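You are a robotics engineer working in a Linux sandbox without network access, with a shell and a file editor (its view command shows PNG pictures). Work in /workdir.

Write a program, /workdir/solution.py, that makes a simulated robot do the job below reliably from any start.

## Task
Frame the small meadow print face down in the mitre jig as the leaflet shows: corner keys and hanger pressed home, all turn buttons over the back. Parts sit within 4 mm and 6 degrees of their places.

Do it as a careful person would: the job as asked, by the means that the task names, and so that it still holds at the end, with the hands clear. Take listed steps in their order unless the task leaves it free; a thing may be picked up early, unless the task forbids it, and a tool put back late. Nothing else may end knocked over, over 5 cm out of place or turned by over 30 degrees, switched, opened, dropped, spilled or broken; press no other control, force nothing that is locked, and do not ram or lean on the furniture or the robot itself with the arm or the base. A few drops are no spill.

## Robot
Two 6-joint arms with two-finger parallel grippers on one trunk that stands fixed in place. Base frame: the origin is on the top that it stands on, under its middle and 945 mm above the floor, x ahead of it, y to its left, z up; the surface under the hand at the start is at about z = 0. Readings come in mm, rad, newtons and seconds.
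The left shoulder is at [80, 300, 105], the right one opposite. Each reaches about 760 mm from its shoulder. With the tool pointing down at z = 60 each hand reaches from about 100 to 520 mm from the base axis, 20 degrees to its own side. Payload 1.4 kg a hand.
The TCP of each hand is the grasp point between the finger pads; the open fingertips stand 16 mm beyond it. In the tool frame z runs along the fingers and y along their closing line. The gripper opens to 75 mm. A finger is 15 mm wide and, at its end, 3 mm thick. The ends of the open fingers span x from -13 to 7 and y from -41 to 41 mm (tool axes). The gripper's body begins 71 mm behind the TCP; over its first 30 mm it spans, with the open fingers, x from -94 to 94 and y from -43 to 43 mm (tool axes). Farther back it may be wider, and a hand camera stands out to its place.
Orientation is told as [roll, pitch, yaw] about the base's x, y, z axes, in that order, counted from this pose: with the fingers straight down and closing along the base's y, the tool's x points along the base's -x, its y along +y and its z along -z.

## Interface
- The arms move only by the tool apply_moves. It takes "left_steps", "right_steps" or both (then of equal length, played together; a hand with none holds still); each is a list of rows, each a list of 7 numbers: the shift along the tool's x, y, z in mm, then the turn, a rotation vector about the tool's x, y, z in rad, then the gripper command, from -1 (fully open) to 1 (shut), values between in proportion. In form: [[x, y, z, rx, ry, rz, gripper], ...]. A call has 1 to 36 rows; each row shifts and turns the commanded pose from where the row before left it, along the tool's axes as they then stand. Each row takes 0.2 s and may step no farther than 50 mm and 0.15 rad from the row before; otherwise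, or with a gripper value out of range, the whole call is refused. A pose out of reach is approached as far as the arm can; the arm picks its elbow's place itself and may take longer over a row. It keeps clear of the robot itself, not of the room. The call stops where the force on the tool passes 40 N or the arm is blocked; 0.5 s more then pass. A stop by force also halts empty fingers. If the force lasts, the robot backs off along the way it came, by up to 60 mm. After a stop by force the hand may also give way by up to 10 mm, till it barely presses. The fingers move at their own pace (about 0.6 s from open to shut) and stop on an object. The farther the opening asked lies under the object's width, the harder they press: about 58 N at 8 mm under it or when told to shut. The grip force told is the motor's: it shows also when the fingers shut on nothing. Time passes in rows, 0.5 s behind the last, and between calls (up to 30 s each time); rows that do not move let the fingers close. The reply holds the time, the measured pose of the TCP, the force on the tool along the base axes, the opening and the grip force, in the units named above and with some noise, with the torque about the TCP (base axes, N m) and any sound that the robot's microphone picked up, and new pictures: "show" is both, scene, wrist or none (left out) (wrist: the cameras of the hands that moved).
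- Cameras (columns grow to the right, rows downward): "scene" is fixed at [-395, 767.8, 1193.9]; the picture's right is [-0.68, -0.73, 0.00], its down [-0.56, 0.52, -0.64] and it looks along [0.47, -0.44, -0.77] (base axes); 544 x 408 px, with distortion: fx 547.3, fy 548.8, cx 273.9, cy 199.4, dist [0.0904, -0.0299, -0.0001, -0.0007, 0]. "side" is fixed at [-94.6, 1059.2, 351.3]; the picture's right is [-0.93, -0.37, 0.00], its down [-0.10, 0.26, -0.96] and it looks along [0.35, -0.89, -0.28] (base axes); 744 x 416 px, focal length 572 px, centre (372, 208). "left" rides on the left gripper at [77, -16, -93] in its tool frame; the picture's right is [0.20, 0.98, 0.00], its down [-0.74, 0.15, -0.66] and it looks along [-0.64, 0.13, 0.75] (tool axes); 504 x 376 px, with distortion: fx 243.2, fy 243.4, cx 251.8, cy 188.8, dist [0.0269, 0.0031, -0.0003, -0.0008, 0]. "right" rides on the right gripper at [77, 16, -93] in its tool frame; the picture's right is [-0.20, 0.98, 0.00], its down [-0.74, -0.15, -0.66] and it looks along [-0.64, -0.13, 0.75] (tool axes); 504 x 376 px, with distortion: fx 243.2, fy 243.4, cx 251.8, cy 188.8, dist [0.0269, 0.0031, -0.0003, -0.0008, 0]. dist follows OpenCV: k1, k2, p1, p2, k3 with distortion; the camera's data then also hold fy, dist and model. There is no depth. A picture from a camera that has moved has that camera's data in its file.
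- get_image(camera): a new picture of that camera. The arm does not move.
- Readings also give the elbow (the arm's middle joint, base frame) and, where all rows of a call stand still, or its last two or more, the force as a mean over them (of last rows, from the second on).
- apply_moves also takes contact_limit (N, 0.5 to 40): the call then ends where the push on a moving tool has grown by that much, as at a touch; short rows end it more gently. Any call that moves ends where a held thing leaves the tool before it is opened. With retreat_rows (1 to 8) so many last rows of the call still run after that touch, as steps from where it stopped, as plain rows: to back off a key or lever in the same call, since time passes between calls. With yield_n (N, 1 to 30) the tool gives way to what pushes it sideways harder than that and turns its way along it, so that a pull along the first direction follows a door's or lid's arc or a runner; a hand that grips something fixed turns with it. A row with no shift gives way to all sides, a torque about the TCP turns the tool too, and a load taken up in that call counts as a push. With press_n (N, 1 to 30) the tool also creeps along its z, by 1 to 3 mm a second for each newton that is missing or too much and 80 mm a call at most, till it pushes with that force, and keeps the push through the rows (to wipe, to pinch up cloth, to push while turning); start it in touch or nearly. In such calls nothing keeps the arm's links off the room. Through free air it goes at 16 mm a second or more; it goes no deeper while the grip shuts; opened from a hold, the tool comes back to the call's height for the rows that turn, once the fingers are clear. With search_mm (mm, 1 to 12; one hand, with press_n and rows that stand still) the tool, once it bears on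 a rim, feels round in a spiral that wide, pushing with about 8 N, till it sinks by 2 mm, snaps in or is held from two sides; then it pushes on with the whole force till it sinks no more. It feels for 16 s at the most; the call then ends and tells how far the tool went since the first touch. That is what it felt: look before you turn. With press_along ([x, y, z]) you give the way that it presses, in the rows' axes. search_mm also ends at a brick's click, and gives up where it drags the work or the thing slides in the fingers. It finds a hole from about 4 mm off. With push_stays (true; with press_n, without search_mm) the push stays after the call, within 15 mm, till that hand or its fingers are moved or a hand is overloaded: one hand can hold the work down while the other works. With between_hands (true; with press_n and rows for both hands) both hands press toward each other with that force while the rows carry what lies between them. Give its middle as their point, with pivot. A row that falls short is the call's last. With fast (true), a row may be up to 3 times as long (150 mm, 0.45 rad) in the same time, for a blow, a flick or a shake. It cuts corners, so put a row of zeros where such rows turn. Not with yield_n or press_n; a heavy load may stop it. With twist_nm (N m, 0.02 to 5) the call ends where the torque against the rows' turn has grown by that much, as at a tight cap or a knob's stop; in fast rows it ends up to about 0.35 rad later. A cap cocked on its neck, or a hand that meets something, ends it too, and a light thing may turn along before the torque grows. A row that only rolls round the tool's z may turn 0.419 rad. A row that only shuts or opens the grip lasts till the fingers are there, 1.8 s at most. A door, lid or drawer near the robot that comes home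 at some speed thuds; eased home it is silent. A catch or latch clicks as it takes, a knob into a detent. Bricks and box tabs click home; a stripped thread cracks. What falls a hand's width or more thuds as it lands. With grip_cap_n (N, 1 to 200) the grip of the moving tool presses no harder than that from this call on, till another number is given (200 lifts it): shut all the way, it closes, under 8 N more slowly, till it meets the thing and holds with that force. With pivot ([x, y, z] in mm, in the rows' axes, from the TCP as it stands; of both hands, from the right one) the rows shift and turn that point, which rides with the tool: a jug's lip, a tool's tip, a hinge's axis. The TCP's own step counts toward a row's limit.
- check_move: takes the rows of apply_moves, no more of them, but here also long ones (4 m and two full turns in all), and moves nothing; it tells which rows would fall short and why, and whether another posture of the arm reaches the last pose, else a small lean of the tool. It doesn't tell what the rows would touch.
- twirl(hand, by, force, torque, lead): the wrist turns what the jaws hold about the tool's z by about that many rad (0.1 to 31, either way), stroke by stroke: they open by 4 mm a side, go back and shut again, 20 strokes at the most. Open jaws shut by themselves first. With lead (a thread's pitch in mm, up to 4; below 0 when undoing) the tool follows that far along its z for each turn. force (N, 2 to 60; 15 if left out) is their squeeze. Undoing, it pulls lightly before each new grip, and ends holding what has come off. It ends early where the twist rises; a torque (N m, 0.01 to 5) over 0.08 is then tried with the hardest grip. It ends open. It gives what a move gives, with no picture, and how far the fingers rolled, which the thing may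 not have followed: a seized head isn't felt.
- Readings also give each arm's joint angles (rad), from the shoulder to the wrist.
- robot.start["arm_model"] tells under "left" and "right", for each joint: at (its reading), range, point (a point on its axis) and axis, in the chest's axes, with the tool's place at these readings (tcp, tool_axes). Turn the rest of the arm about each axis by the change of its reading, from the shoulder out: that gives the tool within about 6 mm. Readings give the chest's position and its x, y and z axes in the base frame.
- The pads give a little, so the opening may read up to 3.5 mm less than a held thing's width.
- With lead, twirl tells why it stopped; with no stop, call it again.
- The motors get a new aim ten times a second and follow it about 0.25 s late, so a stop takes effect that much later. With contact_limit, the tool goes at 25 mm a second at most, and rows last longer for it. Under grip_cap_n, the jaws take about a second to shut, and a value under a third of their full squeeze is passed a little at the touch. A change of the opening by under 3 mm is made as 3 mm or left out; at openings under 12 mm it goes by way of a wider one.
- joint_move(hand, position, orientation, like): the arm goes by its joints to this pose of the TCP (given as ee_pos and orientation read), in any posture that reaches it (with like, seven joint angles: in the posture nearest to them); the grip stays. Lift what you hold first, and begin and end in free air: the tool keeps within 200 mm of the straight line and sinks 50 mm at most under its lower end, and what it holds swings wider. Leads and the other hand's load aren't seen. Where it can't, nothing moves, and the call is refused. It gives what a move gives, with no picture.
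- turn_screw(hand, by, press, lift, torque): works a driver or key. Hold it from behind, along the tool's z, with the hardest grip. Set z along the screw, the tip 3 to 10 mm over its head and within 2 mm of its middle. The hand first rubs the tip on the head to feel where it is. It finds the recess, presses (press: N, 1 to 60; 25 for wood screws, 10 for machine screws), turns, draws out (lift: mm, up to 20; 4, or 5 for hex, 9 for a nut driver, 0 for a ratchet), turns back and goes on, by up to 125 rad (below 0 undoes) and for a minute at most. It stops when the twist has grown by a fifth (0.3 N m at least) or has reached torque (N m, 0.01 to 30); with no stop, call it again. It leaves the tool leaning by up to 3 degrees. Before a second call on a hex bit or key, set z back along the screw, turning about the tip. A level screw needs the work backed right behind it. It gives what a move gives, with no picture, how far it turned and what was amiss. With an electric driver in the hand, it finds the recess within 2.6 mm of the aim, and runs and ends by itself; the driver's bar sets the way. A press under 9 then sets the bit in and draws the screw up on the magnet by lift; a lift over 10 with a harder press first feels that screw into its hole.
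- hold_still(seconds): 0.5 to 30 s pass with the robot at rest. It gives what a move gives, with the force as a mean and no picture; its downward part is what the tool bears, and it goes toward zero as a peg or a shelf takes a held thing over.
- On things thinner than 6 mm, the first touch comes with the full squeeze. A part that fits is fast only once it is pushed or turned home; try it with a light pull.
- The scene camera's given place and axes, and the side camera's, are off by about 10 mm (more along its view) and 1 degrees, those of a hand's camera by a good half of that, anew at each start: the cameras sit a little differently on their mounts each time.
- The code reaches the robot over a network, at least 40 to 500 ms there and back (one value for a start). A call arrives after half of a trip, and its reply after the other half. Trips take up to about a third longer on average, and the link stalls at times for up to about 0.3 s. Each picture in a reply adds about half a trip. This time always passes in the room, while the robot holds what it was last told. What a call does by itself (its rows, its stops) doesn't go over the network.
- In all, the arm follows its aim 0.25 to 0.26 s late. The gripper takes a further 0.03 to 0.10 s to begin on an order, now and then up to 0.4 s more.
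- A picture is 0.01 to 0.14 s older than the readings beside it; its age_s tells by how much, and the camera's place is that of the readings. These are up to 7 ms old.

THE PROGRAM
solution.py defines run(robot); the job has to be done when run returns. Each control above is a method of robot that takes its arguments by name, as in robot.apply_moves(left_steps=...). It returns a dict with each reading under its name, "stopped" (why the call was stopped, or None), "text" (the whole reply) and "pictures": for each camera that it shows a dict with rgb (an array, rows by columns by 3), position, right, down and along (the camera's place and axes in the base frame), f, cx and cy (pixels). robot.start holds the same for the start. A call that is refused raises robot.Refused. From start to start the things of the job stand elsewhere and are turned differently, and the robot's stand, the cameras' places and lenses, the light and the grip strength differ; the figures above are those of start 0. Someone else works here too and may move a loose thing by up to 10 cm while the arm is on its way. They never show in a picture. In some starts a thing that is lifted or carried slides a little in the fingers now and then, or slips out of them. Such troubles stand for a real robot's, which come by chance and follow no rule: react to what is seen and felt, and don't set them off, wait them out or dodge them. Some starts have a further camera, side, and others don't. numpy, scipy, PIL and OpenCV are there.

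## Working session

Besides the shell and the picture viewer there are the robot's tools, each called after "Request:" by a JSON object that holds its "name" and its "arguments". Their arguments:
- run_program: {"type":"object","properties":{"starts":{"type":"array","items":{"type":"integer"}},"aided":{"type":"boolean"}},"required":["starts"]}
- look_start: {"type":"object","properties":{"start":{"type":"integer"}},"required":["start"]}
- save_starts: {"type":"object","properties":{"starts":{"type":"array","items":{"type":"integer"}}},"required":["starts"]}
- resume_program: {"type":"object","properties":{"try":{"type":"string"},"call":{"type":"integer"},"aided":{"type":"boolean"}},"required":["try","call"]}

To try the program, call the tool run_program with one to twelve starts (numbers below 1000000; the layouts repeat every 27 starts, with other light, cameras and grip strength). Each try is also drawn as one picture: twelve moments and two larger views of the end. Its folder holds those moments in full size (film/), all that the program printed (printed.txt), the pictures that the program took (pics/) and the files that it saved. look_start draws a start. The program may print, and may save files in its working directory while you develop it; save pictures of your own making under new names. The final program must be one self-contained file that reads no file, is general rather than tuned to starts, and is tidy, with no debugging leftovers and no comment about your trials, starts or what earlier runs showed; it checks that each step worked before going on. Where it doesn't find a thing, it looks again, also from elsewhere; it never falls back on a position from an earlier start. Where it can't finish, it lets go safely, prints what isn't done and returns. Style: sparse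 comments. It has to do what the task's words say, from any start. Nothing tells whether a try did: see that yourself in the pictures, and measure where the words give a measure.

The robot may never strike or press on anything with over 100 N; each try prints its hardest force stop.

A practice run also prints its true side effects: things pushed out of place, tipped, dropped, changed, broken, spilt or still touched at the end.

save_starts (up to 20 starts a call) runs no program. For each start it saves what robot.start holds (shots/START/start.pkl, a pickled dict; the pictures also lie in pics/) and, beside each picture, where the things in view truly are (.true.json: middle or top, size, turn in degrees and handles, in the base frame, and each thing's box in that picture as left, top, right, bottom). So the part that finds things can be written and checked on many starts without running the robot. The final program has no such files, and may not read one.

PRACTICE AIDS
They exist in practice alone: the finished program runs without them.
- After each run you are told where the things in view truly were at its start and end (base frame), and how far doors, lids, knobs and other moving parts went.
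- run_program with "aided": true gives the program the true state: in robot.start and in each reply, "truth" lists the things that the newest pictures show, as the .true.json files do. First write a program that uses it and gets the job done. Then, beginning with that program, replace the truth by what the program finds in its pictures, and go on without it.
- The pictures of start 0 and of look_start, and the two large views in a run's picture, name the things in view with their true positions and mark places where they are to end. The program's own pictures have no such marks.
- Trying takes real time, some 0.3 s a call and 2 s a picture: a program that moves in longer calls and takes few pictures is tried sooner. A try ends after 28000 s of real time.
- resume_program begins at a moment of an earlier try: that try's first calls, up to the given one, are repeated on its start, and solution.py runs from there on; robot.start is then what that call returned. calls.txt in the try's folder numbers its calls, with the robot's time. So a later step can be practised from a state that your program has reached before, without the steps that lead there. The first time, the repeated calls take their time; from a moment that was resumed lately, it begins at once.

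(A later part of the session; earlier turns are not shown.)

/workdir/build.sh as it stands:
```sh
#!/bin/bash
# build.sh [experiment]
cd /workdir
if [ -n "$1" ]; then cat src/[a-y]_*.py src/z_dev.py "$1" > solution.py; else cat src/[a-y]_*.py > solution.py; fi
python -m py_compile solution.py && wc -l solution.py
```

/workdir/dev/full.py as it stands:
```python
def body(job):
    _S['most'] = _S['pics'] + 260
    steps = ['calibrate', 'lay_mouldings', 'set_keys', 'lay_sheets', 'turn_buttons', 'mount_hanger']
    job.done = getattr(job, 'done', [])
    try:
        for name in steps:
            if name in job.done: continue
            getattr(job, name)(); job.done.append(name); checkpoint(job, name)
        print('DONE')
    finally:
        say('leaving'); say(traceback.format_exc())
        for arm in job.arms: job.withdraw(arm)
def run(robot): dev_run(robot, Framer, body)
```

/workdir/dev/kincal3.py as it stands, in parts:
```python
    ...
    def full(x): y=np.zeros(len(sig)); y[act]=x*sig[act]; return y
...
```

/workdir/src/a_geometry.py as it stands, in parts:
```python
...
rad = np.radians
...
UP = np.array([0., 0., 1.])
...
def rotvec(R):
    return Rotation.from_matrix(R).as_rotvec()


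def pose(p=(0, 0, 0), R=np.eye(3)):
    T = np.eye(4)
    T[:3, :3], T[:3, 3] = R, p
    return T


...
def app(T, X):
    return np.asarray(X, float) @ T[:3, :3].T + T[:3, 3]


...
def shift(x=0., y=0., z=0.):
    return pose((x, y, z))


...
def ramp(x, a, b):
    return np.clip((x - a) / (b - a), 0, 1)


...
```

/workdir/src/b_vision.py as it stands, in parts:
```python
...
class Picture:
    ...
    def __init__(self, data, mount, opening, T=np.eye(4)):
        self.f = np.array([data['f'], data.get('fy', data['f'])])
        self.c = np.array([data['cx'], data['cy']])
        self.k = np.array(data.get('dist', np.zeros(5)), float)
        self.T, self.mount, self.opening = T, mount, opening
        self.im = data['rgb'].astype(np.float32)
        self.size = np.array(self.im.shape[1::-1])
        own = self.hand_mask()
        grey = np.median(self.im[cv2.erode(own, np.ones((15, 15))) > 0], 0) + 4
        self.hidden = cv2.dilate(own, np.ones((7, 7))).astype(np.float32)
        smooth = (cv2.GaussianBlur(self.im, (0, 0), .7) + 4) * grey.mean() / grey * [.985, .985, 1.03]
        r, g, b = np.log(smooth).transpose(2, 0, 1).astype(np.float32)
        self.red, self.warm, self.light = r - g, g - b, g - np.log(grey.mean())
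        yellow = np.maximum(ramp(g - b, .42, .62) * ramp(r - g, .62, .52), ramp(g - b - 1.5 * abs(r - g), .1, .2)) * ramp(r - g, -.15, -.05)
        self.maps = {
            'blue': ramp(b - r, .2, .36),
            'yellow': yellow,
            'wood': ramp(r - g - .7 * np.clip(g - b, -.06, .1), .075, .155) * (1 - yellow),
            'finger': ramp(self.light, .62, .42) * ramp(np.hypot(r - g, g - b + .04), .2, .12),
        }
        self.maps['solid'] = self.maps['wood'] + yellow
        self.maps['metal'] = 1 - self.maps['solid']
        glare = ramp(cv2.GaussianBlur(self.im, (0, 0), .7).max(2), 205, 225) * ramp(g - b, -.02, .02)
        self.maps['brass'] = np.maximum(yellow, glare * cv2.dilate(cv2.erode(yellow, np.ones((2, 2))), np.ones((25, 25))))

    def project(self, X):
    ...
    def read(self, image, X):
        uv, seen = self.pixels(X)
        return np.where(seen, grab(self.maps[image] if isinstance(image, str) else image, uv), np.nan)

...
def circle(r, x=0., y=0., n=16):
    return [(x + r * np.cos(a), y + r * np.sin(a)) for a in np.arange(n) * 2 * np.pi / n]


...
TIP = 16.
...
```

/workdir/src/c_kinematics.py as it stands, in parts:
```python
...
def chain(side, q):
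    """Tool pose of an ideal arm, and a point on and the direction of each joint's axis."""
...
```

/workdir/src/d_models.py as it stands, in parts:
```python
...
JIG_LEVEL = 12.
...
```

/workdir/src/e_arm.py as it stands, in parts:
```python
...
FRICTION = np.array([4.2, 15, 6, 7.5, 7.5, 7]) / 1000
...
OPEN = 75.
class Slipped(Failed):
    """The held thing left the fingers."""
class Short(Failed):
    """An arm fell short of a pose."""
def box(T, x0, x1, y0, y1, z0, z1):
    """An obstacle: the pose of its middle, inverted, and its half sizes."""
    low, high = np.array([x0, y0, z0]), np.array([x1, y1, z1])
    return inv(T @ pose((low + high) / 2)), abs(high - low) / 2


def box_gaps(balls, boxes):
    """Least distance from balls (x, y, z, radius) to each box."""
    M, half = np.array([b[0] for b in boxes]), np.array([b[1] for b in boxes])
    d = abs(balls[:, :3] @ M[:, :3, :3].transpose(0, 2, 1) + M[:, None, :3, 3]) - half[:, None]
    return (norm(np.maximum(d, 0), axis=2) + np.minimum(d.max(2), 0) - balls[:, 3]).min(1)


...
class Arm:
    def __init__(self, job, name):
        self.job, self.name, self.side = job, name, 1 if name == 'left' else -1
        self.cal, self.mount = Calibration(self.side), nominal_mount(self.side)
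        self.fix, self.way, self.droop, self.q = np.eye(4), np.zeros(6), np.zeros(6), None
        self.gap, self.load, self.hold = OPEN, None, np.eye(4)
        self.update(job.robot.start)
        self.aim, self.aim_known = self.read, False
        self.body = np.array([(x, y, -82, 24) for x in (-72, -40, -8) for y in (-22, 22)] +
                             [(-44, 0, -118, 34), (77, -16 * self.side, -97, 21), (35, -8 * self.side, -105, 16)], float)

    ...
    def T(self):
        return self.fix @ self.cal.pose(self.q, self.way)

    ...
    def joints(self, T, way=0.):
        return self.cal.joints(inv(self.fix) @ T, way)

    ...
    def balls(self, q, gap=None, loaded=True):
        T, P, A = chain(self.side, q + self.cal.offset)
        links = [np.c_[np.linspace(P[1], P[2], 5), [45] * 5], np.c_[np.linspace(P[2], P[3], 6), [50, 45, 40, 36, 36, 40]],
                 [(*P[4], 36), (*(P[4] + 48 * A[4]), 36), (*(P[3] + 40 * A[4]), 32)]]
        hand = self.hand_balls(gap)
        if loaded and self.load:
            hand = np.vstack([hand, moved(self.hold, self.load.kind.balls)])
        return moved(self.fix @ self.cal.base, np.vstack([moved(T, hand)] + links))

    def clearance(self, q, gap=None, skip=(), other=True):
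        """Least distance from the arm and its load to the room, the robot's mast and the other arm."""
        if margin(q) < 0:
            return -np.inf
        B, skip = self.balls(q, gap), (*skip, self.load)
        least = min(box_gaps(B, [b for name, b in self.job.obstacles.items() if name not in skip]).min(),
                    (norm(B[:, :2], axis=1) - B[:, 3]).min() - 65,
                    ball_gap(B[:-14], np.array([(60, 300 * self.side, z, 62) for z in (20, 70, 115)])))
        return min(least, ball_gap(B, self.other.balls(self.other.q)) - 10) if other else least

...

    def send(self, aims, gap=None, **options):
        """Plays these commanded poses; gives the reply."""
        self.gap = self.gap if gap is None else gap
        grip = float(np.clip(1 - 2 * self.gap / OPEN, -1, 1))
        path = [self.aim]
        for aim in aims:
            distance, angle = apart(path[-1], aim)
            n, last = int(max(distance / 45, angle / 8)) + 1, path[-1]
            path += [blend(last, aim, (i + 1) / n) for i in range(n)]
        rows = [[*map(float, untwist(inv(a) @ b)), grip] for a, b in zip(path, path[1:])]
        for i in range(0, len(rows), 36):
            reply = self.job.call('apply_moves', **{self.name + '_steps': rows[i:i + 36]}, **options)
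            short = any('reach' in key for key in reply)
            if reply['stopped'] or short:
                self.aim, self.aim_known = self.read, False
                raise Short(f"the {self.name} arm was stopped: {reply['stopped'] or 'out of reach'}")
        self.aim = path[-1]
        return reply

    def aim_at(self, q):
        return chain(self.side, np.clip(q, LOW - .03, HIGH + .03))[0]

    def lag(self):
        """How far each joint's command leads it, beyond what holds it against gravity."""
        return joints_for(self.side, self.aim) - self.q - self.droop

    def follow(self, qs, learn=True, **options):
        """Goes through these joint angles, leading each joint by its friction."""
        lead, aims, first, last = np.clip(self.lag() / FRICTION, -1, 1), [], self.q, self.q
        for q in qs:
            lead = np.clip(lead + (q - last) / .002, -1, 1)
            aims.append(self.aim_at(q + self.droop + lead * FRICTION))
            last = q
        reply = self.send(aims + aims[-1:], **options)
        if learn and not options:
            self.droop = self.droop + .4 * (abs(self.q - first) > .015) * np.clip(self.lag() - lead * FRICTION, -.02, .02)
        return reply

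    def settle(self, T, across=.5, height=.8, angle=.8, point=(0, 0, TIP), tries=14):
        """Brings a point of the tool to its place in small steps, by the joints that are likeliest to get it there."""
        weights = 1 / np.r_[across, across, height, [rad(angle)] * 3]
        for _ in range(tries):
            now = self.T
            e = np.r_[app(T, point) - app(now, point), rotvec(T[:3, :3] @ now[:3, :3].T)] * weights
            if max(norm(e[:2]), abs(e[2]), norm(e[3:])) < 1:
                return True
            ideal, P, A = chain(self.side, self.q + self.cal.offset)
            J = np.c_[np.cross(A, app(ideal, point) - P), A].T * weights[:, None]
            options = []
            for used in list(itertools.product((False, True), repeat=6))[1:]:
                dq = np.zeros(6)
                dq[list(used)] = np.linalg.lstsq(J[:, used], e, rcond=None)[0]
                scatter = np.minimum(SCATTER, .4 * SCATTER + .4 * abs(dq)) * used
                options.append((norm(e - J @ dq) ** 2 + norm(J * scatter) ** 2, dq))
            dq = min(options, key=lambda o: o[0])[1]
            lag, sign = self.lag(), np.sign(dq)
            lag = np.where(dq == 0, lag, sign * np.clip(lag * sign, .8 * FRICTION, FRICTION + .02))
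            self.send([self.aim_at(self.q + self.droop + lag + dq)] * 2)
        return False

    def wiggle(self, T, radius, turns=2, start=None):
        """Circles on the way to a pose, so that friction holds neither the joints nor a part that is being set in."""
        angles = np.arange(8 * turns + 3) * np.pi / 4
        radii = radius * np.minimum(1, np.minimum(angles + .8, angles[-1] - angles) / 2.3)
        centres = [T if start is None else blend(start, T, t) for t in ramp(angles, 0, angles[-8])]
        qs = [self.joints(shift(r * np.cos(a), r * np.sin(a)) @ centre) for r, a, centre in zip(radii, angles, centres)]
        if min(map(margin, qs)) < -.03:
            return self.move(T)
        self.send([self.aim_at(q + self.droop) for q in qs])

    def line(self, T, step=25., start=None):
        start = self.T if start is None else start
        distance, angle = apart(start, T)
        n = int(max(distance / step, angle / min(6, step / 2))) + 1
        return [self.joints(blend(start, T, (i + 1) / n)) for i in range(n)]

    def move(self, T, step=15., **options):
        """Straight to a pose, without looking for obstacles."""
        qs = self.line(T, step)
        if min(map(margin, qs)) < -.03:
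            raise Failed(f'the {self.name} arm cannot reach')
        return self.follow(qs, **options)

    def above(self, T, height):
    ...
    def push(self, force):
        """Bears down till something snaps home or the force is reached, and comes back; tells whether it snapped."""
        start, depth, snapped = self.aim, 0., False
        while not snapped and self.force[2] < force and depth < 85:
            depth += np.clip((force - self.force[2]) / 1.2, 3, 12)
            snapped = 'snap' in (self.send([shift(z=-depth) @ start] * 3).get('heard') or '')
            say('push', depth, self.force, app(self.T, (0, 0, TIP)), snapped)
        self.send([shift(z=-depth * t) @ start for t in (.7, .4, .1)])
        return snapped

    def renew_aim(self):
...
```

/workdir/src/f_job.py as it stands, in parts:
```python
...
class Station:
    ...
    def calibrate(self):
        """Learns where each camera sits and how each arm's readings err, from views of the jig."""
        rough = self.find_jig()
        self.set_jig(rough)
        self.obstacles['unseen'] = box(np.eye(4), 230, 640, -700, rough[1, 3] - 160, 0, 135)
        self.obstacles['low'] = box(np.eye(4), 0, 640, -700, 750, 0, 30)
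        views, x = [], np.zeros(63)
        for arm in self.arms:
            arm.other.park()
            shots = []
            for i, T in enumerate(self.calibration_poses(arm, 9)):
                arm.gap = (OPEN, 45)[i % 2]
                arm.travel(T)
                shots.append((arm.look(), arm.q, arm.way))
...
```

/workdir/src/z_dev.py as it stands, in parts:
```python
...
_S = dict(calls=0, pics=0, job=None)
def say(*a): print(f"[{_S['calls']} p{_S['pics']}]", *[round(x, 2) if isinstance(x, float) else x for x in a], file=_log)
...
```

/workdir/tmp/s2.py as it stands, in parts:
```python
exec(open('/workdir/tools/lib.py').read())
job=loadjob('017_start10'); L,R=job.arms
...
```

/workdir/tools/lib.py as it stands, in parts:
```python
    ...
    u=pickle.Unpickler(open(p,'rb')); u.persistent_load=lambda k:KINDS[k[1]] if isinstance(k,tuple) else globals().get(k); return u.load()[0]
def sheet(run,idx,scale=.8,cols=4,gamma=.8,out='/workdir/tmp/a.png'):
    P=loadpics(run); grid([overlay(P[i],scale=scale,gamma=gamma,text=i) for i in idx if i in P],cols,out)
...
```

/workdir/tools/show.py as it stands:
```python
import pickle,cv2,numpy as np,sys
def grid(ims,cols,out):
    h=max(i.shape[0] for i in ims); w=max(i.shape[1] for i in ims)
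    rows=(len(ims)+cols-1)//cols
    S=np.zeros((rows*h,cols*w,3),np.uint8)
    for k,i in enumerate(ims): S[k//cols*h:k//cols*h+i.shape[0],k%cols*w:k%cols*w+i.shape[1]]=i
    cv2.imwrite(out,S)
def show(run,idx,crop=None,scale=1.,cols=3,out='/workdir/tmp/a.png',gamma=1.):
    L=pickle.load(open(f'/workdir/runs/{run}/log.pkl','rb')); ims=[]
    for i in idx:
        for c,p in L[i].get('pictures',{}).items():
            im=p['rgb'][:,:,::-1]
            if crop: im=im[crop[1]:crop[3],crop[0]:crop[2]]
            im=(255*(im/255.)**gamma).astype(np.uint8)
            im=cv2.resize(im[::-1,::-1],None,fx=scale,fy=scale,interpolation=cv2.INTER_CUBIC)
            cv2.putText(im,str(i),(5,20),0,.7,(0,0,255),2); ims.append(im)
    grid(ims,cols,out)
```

Request:
{"name": "run_program", "arguments": {"starts": [5], "aided": true}}

```text
start 5: the program ran to its end; ended at 187 s after 163 calls; force stops 0; side effects: none; picture: runs/027_start5/film.png
truly, at the start (base frame, mm): long walnut moulding middle [408.0, 188.0, 11.0], turned -6.0 degrees; short walnut moulding middle [117.0, 103.0, 11.0], turned 174.0 degrees; long walnut moulding middle [394.0, 398.0, 11.0], turned 19.0 degrees; short walnut moulding middle [323.0, 276.0, 11.0], turned -178.0 degrees; acrylic glazing middle [450.0, -386.0, 70.0], turned -4.0 degrees; window mount middle [445.0, -458.0, 70.0], turned -4.0 degrees; small meadow print middle [453.0, -350.0, 70.0], turned -4.0 degrees; foam filler sheet middle [448.0, -423.0, 70.0], turned -4.0 degrees; hardboard back middle [442.0, -497.0, 70.0], turned -4.0 degrees; dovetail key middle [151.0, -534.0, 8.0], turned -5.0 degrees; dovetail key middle [371.0, -556.0, 8.0], turned 15.0 degrees; dovetail key middle [345.0,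 -274.0, 8.0], turned -63.0 degrees; dovetail key middle [174.0, -475.0, 8.0], turned -60.0 degrees; press-on hanger middle [279.0, -469.0, 5.0], turned 3.0 degrees; sixth turn button middle [313.0, 274.0, 26.0], turned to 0.0 degrees (shut 0.0, open 110.0); fourth turn button middle [366.0, 390.0, 26.0], turned to 0.0 degrees (shut 0.0, open 110.0)
truly, at the end (base frame, mm): long walnut moulding middle [408.0, 188.0, 11.0], turned -6.0 degrees; short walnut moulding middle [117.0, 103.0, 11.0], turned 174.0 degrees; long walnut moulding middle [394.0, 398.0, 11.0], turned 19.0 degrees; short walnut moulding middle [323.0, 276.0, 11.0], turned -178.0 degrees; acrylic glazing middle [450.0, -386.0, 70.0], turned -4.0 degrees; window mount middle [445.0, -458.0, 70.0], turned -4.0 degrees; small meadow print middle [453.0, -350.0, 70.0], turned -4.0 degrees; foam filler sheet middle [448.0, -423.0, 70.0], turned -4.0 degrees; hardboard back middle [442.0, -497.0, 70.0], turned -4.0 degrees; dovetail key middle [151.0, -534.0, 8.0], turned -5.0 degrees; dovetail key middle [371.0, -556.0, 8.0], turned 15.0 degrees; dovetail key middle [345.0, -274.0, 8.0], turned -63.0 degrees; dovetail key middle [174.0, -475.0, 8.0], turned -60.0 degrees; press-on hanger middle [279.0, -469.0, 5.0], turned 3.0 degrees; first turn button middle [379.0, 193.0, 26.0], turned to 0.0 degrees (shut 0.0, open 110.0); third turn button middle [107.0, 102.0, 26.0], turned to 0.0 degrees (shut 0.0, open 110.0)
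truly, parts that move: sixth turn button turns from 0 (shut) to 110 (open) degrees: 0 at the start, 0 to 0 on the way, 0 at the end; fourth turn button turns from 0 (shut) to 110 (open) degrees: 0 at the start, 0 to 0 on the way, 0 at the end; third turn button turns from 0 (shut) to 110 (open) degrees: 0 at the start, 0 to 0 on the way, 0 at the end; first turn button turns from 0 (shut) to 110 (open) degrees: 0 at the start, 0 to 0 on the way, 0 at the end
```

```bash
cd /workdir && cat > tmp/t.py <<'E'
exec(open('/workdir/tools/lib.py').read())
D=pickle.load(open('/workdir/runs/027_start5/steps.pkl','rb'))
W,H=260,190
ims=[]
for b in range(6):
    d=D[b*24:(b+1)*24]
    for j in range(6):
        im=np.full((H,W,3),255,np.uint8)
        q0=d[0][4][j]
        pts=[((x[7][j]-q0)*1000,(x[6][j]-x[7][j])*1000,(x[7][j]-x[4][j])*1000,x[3],(x[6][j]-x[5][j])*1000) for x in d]
        f=lambda k,l:(int(10+k*10),int(H/2-l*2.6))
        for l in range(-30,31,10): cv2.line(im,f(0,l),f(24,l),(220,220,220) if l else (0,0,0))
        for k,(q,l,dq,n,da) in enumerate(pts):
            c=(0,0,255) if dq>.3 else (255,0,0) if dq<-.3 else (150,150,150)
            cv2.circle(im,f(k,l),3,c,-1)
            cv2.line(im,f(k,l),f(k,l+dq),c)
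        cv2.putText(im,f'j{j} d{d[0][8][j]*1000:.0f}',(2,12),0,.4,(0,0,0)); ims.append(im)
grid(ims,6,'/workdir/tmp/a.png')
for j in (1,2):
  for x in D[24:40]: print(j,x[3],'daim %.1f dq %.2f lag %.1f'%((x[6][j]-x[5][j])*1000,(x[7][j]-x[4][j])*1000,(x[6][j]-x[7][j])*1000))
E
rm -f tmp/a.png; python tmp/t.py
```

```text
1 1 daim 0.0 dq -0.94 lag -5.0
1 2 daim 18.2 dq 4.38 lag 8.8
1 4 daim 5.1 dq 10.30 lag 3.6
1 1 daim 9.7 dq 1.70 lag 11.5
1 2 daim -0.0 dq 1.96 lag 9.5
1 4 daim -25.1 dq -2.07 lag -13.5
1 1 daim 0.0 dq -2.69 lag -10.8
1 2 daim -5.9 dq -4.85 lag -11.8
1 4 daim 0.0 dq -2.36 lag -9.5
1 1 daim 23.6 dq 2.96 lag 11.2
1 2 daim -26.2 dq -1.30 lag -13.8
1 4 daim -3.1 dq -5.12 lag -11.7
1 1 daim -0.0 dq -1.75 lag -10.0
1 2 daim 24.6 dq 1.10 lag 13.5
1 4 daim 1.2 dq 4.95 lag 9.7
1 1 daim 6.1 dq 6.50 lag 9.4
2 1 daim -0.0 dq 8.22 lag 3.5
2 2 daim -0.0 dq 0.94 lag 2.6
2 4 daim -12.3 dq -1.37 lag -8.4
2 1 daim 17.1 dq 10.44 lag -1.8
2 2 daim 10.6 dq 0.59 lag 8.2
2 4 daim -17.5 dq -4.02 lag -5.3
2 1 daim -0.0 dq -1.60 lag -3.7
2 2 daim -4.3 dq -1.25 lag -6.8
2 4 daim -4.8 dq 0.67 lag -12.3
2 1 daim -0.0 dq -2.62 lag -9.6
2 2 daim 16.6 dq 0.34 lag 6.7
2 4 daim 2.1 dq 5.48 lag 3.3
2 1 daim 4.3 dq -0.44 lag 8.0
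2 2 daim 1.2 dq 9.57 lag -0.3
2 4 daim -0.0 dq -0.79 lag 0.5
2 1 daim -7.1 dq 0.13 lag -6.8
```

View /workdir/tmp/a.png

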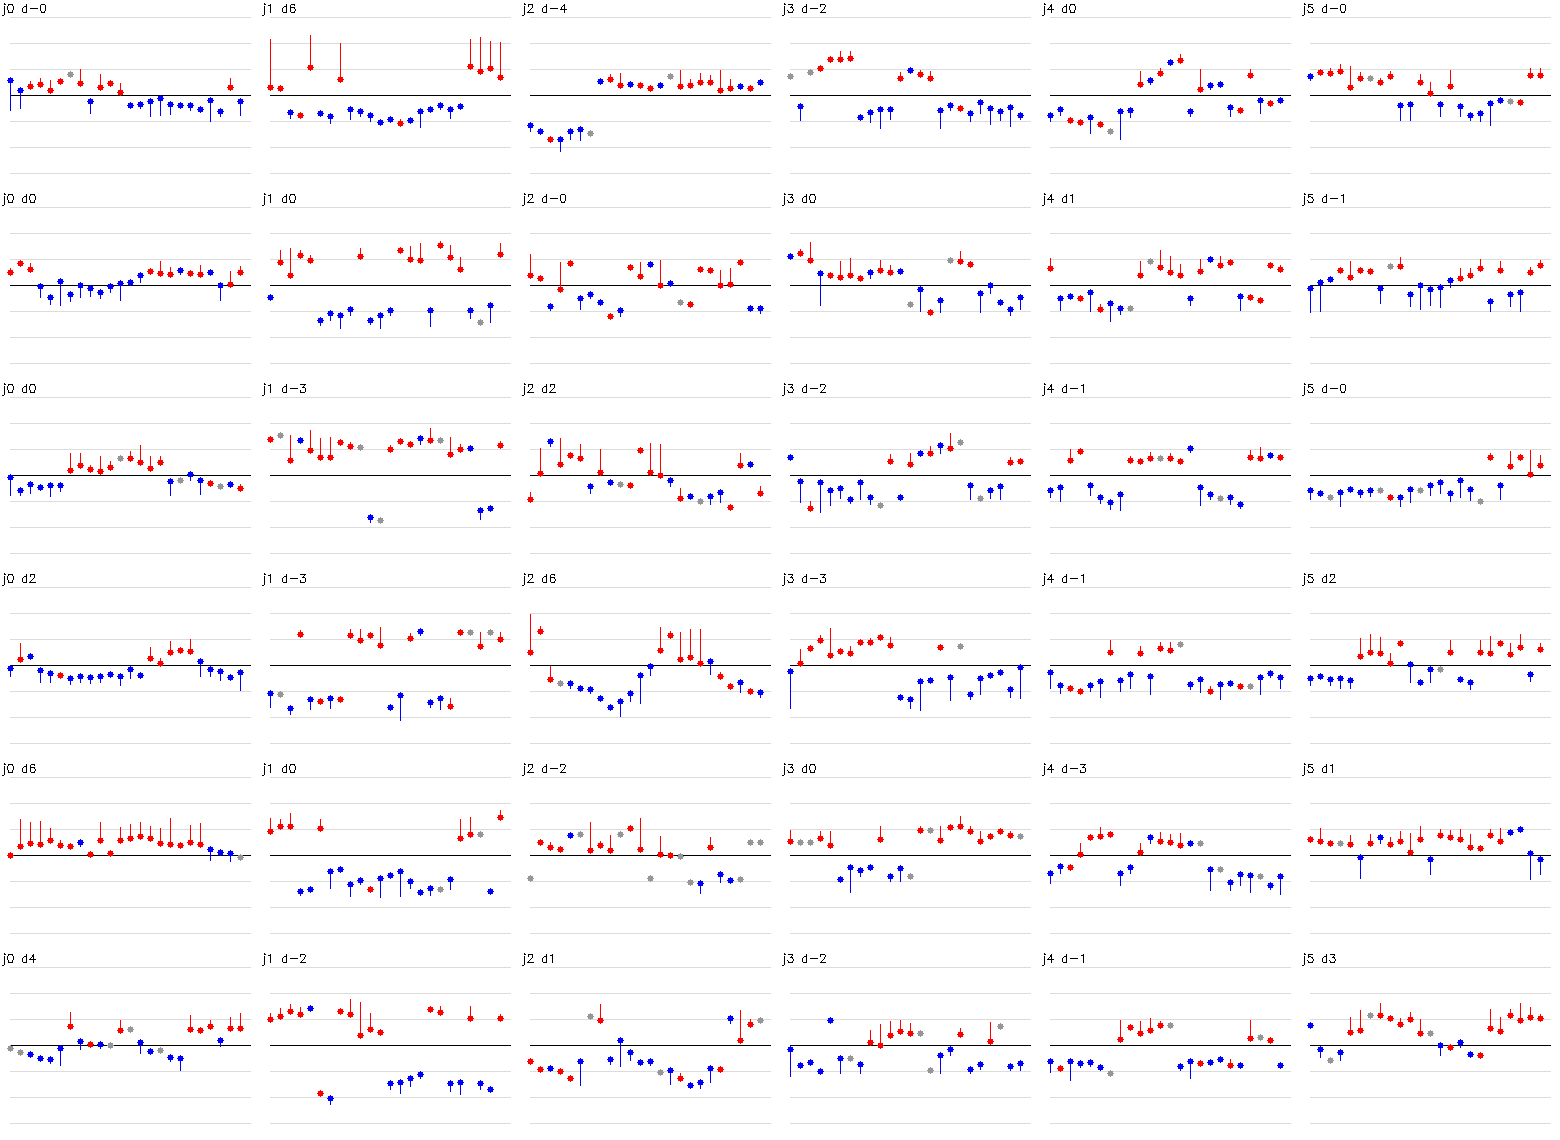

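```bash
cd /workdir && cp -r src tmp/src_024 && python - <<'E'
import re
def sub(f,a,b,n=1):
    s=open(f).read(); assert s.count(a)>=1,(f,a); assert n==0 or s.count(a)==n,(f,a,s.count(a)); open(f,'w').write(s.replace(a,b))
# vision
sub('src/b_vision.py',"""        glare = ramp(cv2.GaussianBlur(self.im, (0, 0), .7).max(2), 205, 225) * ramp(g - b, -.02, .02)
        self.maps['brass'] = np.maximum(yellow, glare * cv2.dilate(cv2.erode(yellow, np.ones((2, 2))), np.ones((25, 25))))
""","""        self.maps['slot'] = -self.light
        glare = ramp(cv2.GaussianBlur(self.im, (0, 0), .7).max(2), 205, 225) * ramp(g - b, -.02, .02)
        pale = np.maximum(glare, .45 * ramp(g - b, .12, .26))
        self.maps['brass'] = np.maximum(yellow, pale * cv2.dilate(cv2.erode(yellow, np.ones((2, 2))), np.ones((25, 25))))
""")
f='src/e_arm.py'
sub(f,"""        links = [np.c_[np.linspace(P[1], P[2], 5), [45] * 5], np.c_[np.linspace(P[2], P[3], 6), [50, 45, 40, 36, 36, 40]],
                 [(*P[4], 36), (*(P[4] + 48 * A[4]), 36), (*(P[3] + 40 * A[4]), 32)]]
""","""        links = [[(*P[4], 36), (*(P[4] + 48 * A[4]), 36), (*(P[3] + 40 * A[4]), 32)],
                 np.c_[np.linspace(P[3], P[2], 6), [40, 36, 36, 40, 45, 50]], np.c_[np.linspace(P[2], P[1], 5), [45] * 5]]
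""")
sub(f,"least = min(box_gaps(B, [b for","least = min(box_gaps(B[:-1], [b for")
sub(f,"""        self.gap, self.load, self.hold = OPEN, None, np.eye(4)
""","""        self.gap, self.load, self.hold, self.snapped = OPEN, None, np.eye(4), False
""")
sub(f,'''        """Plays these commanded poses; gives the reply."""''','''        """Plays these commanded poses."""''')
sub(f,"""            short = any('reach' in key for key in reply)
            if reply['stopped'] or short:
                self.aim, self.aim_known = self.read, False
                raise Short(f"the {self.name} arm was stopped: {reply['stopped'] or 'out of reach'}")
        self.aim = path[-1]
        return reply
""","""            self.snapped |= 'snap' in (reply.get('heard') or '')
            if reply['stopped'] or any('reach' in key for key in reply):
                self.aim, self.aim_known = self.read, False
                if 'left the tool' in (reply['stopped'] or ''):
                    raise Slipped(f'something slipped out of the {self.name} hand')
                raise Short(f"the {self.name} arm was stopped: {reply['stopped'] or 'out of reach'}")
        self.aim = path[-1]
""")
sub(f,"def send(self, aims, gap=None, **options):","def send(self, aims, gap=None):")
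sub(f,"**{self.name + '_steps': rows[i:i + 36]}, **options)","**{self.name + '_steps': rows[i:i + 36]})")
sub(f,"def follow(self, qs, learn=True, **options):","def follow(self, qs, learn=True):")
sub(f,"""        reply = self.send(aims + aims[-1:], **options)
        if learn and not options:
""","""        self.send(aims + aims[-1:])
        if learn:
""")
sub(f,""", -.02, .02)
        return reply
""",""", -.02, .02)
""")
sub(f,"point=(0, 0, TIP), tries=14):","point=(0, 0, TIP), tries=14, way=UP):")
sub(f,"""        weights = 1 / np.r_[across, across, height, [rad(angle)] * 3]
""","""        weights = np.diag(1 / np.r_[across, across, height, [rad(angle)] * 3])
        weights[:2, 2] = -way[:2] / way[2] / across
""")
sub(f,"e = np.r_[app(T, point) - app(now, point), rotvec(T[:3, :3] @ now[:3, :3].T)] * weights","e = weights @ np.r_[app(T, point) - app(now, point), rotvec(T[:3, :3] @ now[:3, :3].T)]")
sub(f,"J = np.c_[np.cross(A, app(ideal, point) - P), A].T * weights[:, None]","J = weights @ np.c_[np.cross(A, app(ideal, point) - P), A].T")
sub(f,"""    def wiggle(self""",'''    def dip(self, T, point, rise, depth):
        """Lowers a point of the tool through its place at T by the shoulder alone, while friction holds the other joints."""
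        q, shoulder = self.joints(T), np.eye(6)[1]
        _, P, A = chain(self.side, q + self.cal.offset)
        way = np.cross(A[1], app(T, point) - P[1])
        start = self.fix @ self.cal.pose(q + shoulder * rise / way[2])
        self.move(start, 8)
        n = _S['calls']  # DEV
        self.settle(start, .35, 1.6, 1, point, 18, way)
        e = app(self.T, point) - app(T, point); say('dip', _S['calls'] - n, e - way * e[2] / way[2], e[2]); q0 = self.q  # DEV
        angle = (app(T, point)[2] - depth - app(self.T, point)[2]) / way[2] + FRICTION[1]
        rest = self.q + self.droop + self.lag() / 2
        self.send([self.aim_at(rest + shoulder * (angle - self.lag()[1] / 2) * t) for t in (0, .4, .7, 1, 1)])
        e = app(self.T, point) - app(T, point); say('dipped', e - way * e[2] / way[2], e[2], (self.q - q0) * 1000, self.force)  # DEV

    def wiggle(self''')
sub(f,"def move(self, T, step=15., **options):","def move(self, T, step=15.):")
sub(f,"        return self.follow(qs, **options)\n","        self.follow(qs)\n")
sub(f,'''        """Bears down till something snaps home or the force is reached, and comes back; tells whether it snapped."""
        start, depth, snapped = self.aim, 0., False
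        while not snapped and self.force[2] < force and depth < 85:
            depth += np.clip((force - self.force[2]) / 1.2, 3, 12)
            snapped = 'snap' in (self.send([shift(z=-depth) @ start] * 3).get('heard') or '')
            say('push', depth, self.force, app(self.T, (0, 0, TIP)), snapped)
        self.send([shift(z=-depth * t) @ start for t in (.7, .4, .1)])
        return snapped
''','''        """Bears down till something snaps home or the force is reached, and comes back."""
        start, depth = self.aim, 0.
        while not self.snapped and self.force[2] < force and depth < 85:
            depth += np.clip((force - self.force[2]) / 1.2, 3, 12)
            self.send([shift(z=-depth) @ start] * 3)
            say('push', depth, self.force, app(self.T, (0, 0, TIP)), self.snapped)
        self.send([shift(z=-depth * t) @ start for t in (.7, .4, .1)])
''')
f='src/f_job.py'
sub(f,"""        self.obstacles['unseen'] = box(np.eye(4), 230, 640, -700, rough[1, 3] - 160, 0, 135)
""","""        self.obstacles['unseen'] = box(rough, -70, 340, -800, -165, -JIG_LEVEL, 123)
""")
E
grep -n "send(" src/*.py | grep -v "def send" | cut -c1-150
```

```text
src/e_arm.py:142:        self.send(aims + aims[-1:])
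src/e_arm.py:166:            self.send([self.aim_at(self.q + self.droop + lag + dq)] * 2)
src/e_arm.py:181:        self.send([self.aim_at(rest + shoulder * (angle - self.lag()[1] / 2) * t) for t in (0, .4, .7, 1, 1)])
src/e_arm.py:192:        self.send([self.aim_at(q + self.droop) for q in qs])
src/e_arm.py:223:        self.send([self.aim] * 3, gap)
src/e_arm.py:230:            self.send([shift(z=-depth) @ start] * 3)
src/e_arm.py:232:        self.send([shift(z=-depth * t) @ start for t in (.7, .4, .1)])
src/e_arm.py:329:        self.send([self.aim])
```

```bash
cd /workdir && diff -r tmp/src_024 src | head -150; ./build.sh dev/full.py
```

```text
diff -r tmp/src_024/b_vision.py src/b_vision.py
40a41
>         self.maps['slot'] = -self.light
42c43,44
<         self.maps['brass'] = np.maximum(yellow, glare * cv2.dilate(cv2.erode(yellow, np.ones((2, 2))), np.ones((25, 25))))
---
>         pale = np.maximum(glare, .45 * ramp(g - b, .12, .26))
>         self.maps['brass'] = np.maximum(yellow, pale * cv2.dilate(cv2.erode(yellow, np.ones((2, 2))), np.ones((25, 25))))
diff -r tmp/src_024/e_arm.py src/e_arm.py
53c53
<         self.gap, self.load, self.hold = OPEN, None, np.eye(4)
---
>         self.gap, self.load, self.hold, self.snapped = OPEN, None, np.eye(4), False
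86,87c86,87
<         links = [np.c_[np.linspace(P[1], P[2], 5), [45] * 5], np.c_[np.linspace(P[2], P[3], 6), [50, 45, 40, 36, 36, 40]],
<                  [(*P[4], 36), (*(P[4] + 48 * A[4]), 36), (*(P[3] + 40 * A[4]), 32)]]
---
>         links = [[(*P[4], 36), (*(P[4] + 48 * A[4]), 36), (*(P[3] + 40 * A[4]), 32)],
>                  np.c_[np.linspace(P[3], P[2], 6), [40, 36, 36, 40, 45, 50]], np.c_[np.linspace(P[2], P[1], 5), [45] * 5]]
98c98
<         least = min(box_gaps(B, [b for name, b in self.job.obstacles.items() if name not in skip]).min(),
---
>         least = min(box_gaps(B[:-1], [b for name, b in self.job.obstacles.items() if name not in skip]).min(),
108,109c108,109
<     def send(self, aims, gap=None, **options):
<         """Plays these commanded poses; gives the reply."""
---
>     def send(self, aims, gap=None):
>         """Plays these commanded poses."""
119,121c119,121
<             reply = self.job.call('apply_moves', **{self.name + '_steps': rows[i:i + 36]}, **options)
<             short = any('reach' in key for key in reply)
<             if reply['stopped'] or short:
---
>             reply = self.job.call('apply_moves', **{self.name + '_steps': rows[i:i + 36]})
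>             self.snapped |= 'snap' in (reply.get('heard') or '')
>             if reply['stopped'] or any('reach' in key for key in reply):
122a123,124
>                 if 'left the tool' in (reply['stopped'] or ''):
>                     raise Slipped(f'something slipped out of the {self.name} hand')
125d126
<         return reply
134c135
<     def follow(self, qs, learn=True, **options):
---
>     def follow(self, qs, learn=True):
141,142c142,143
<         reply = self.send(aims + aims[-1:], **options)
<         if learn and not options:
---
>         self.send(aims + aims[-1:])
>         if learn:
144d144
<         return reply
146c146
<     def settle(self, T, across=.5, height=.8, angle=.8, point=(0, 0, TIP), tries=14):
---
>     def settle(self, T, across=.5, height=.8, angle=.8, point=(0, 0, TIP), tries=14, way=UP):
148c148,149
<         weights = 1 / np.r_[across, across, height, [rad(angle)] * 3]
---
>         weights = np.diag(1 / np.r_[across, across, height, [rad(angle)] * 3])
>         weights[:2, 2] = -way[:2] / way[2] / across
151c152
<             e = np.r_[app(T, point) - app(now, point), rotvec(T[:3, :3] @ now[:3, :3].T)] * weights
---
>             e = weights @ np.r_[app(T, point) - app(now, point), rotvec(T[:3, :3] @ now[:3, :3].T)]
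155c156
<             J = np.c_[np.cross(A, app(ideal, point) - P), A].T * weights[:, None]
---
>             J = weights @ np.c_[np.cross(A, app(ideal, point) - P), A].T
167a169,183
>     def dip(self, T, point, rise, depth):
>         """Lowers a point of the tool through its place at T by the shoulder alone, while friction holds the other joints."""
>         q, shoulder = self.joints(T), np.eye(6)[1]
>         _, P, A = chain(self.side, q + self.cal.offset)
>         way = np.cross(A[1], app(T, point) - P[1])
>         start = self.fix @ self.cal.pose(q + shoulder * rise / way[2])
>         self.move(start, 8)
>         n = _S['calls']  # DEV
>         self.settle(start, .35, 1.6, 1, point, 18, way)
>         e = app(self.T, point) - app(T, point); say('dip', _S['calls'] - n, e - way * e[2] / way[2], e[2]); q0 = self.q  # DEV
>         angle = (app(T, point)[2] - depth - app(self.T, point)[2]) / way[2] + FRICTION[1]
>         rest = self.q + self.droop + self.lag() / 2
>         self.send([self.aim_at(rest + shoulder * (angle - self.lag()[1] / 2) * t) for t in (0, .4, .7, 1, 1)])
>         e = app(self.T, point) - app(T, point); say('dipped', e - way * e[2] / way[2], e[2], (self.q - q0) * 1000, self.force)  # DEV
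> 
184c200
<     def move(self, T, step=15., **options):
---
>     def move(self, T, step=15.):
189c205
<         return self.follow(qs, **options)
---
>         self.follow(qs)
210,212c226,228
<         """Bears down till something snaps home or the force is reached, and comes back; tells whether it snapped."""
<         start, depth, snapped = self.aim, 0., False
<         while not snapped and self.force[2] < force and depth < 85:
---
>         """Bears down till something snaps home or the force is reached, and comes back."""
>         start, depth = self.aim, 0.
>         while not self.snapped and self.force[2] < force and depth < 85:
214,215c230,231
<             snapped = 'snap' in (self.send([shift(z=-depth) @ start] * 3).get('heard') or '')
<             say('push', depth, self.force, app(self.T, (0, 0, TIP)), snapped)
---
>             self.send([shift(z=-depth) @ start] * 3)
>             say('push', depth, self.force, app(self.T, (0, 0, TIP)), self.snapped)
217d232
<         return snapped
diff -r tmp/src_024/f_job.py src/f_job.py
83c83
<         self.obstacles['unseen'] = box(np.eye(4), 230, 640, -700, rough[1, 3] - 160, 0, 135)
---
>         self.obstacles['unseen'] = box(rough, -70, 340, -800, -165, -JIG_LEVEL, 123)
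1961 solution.py
```

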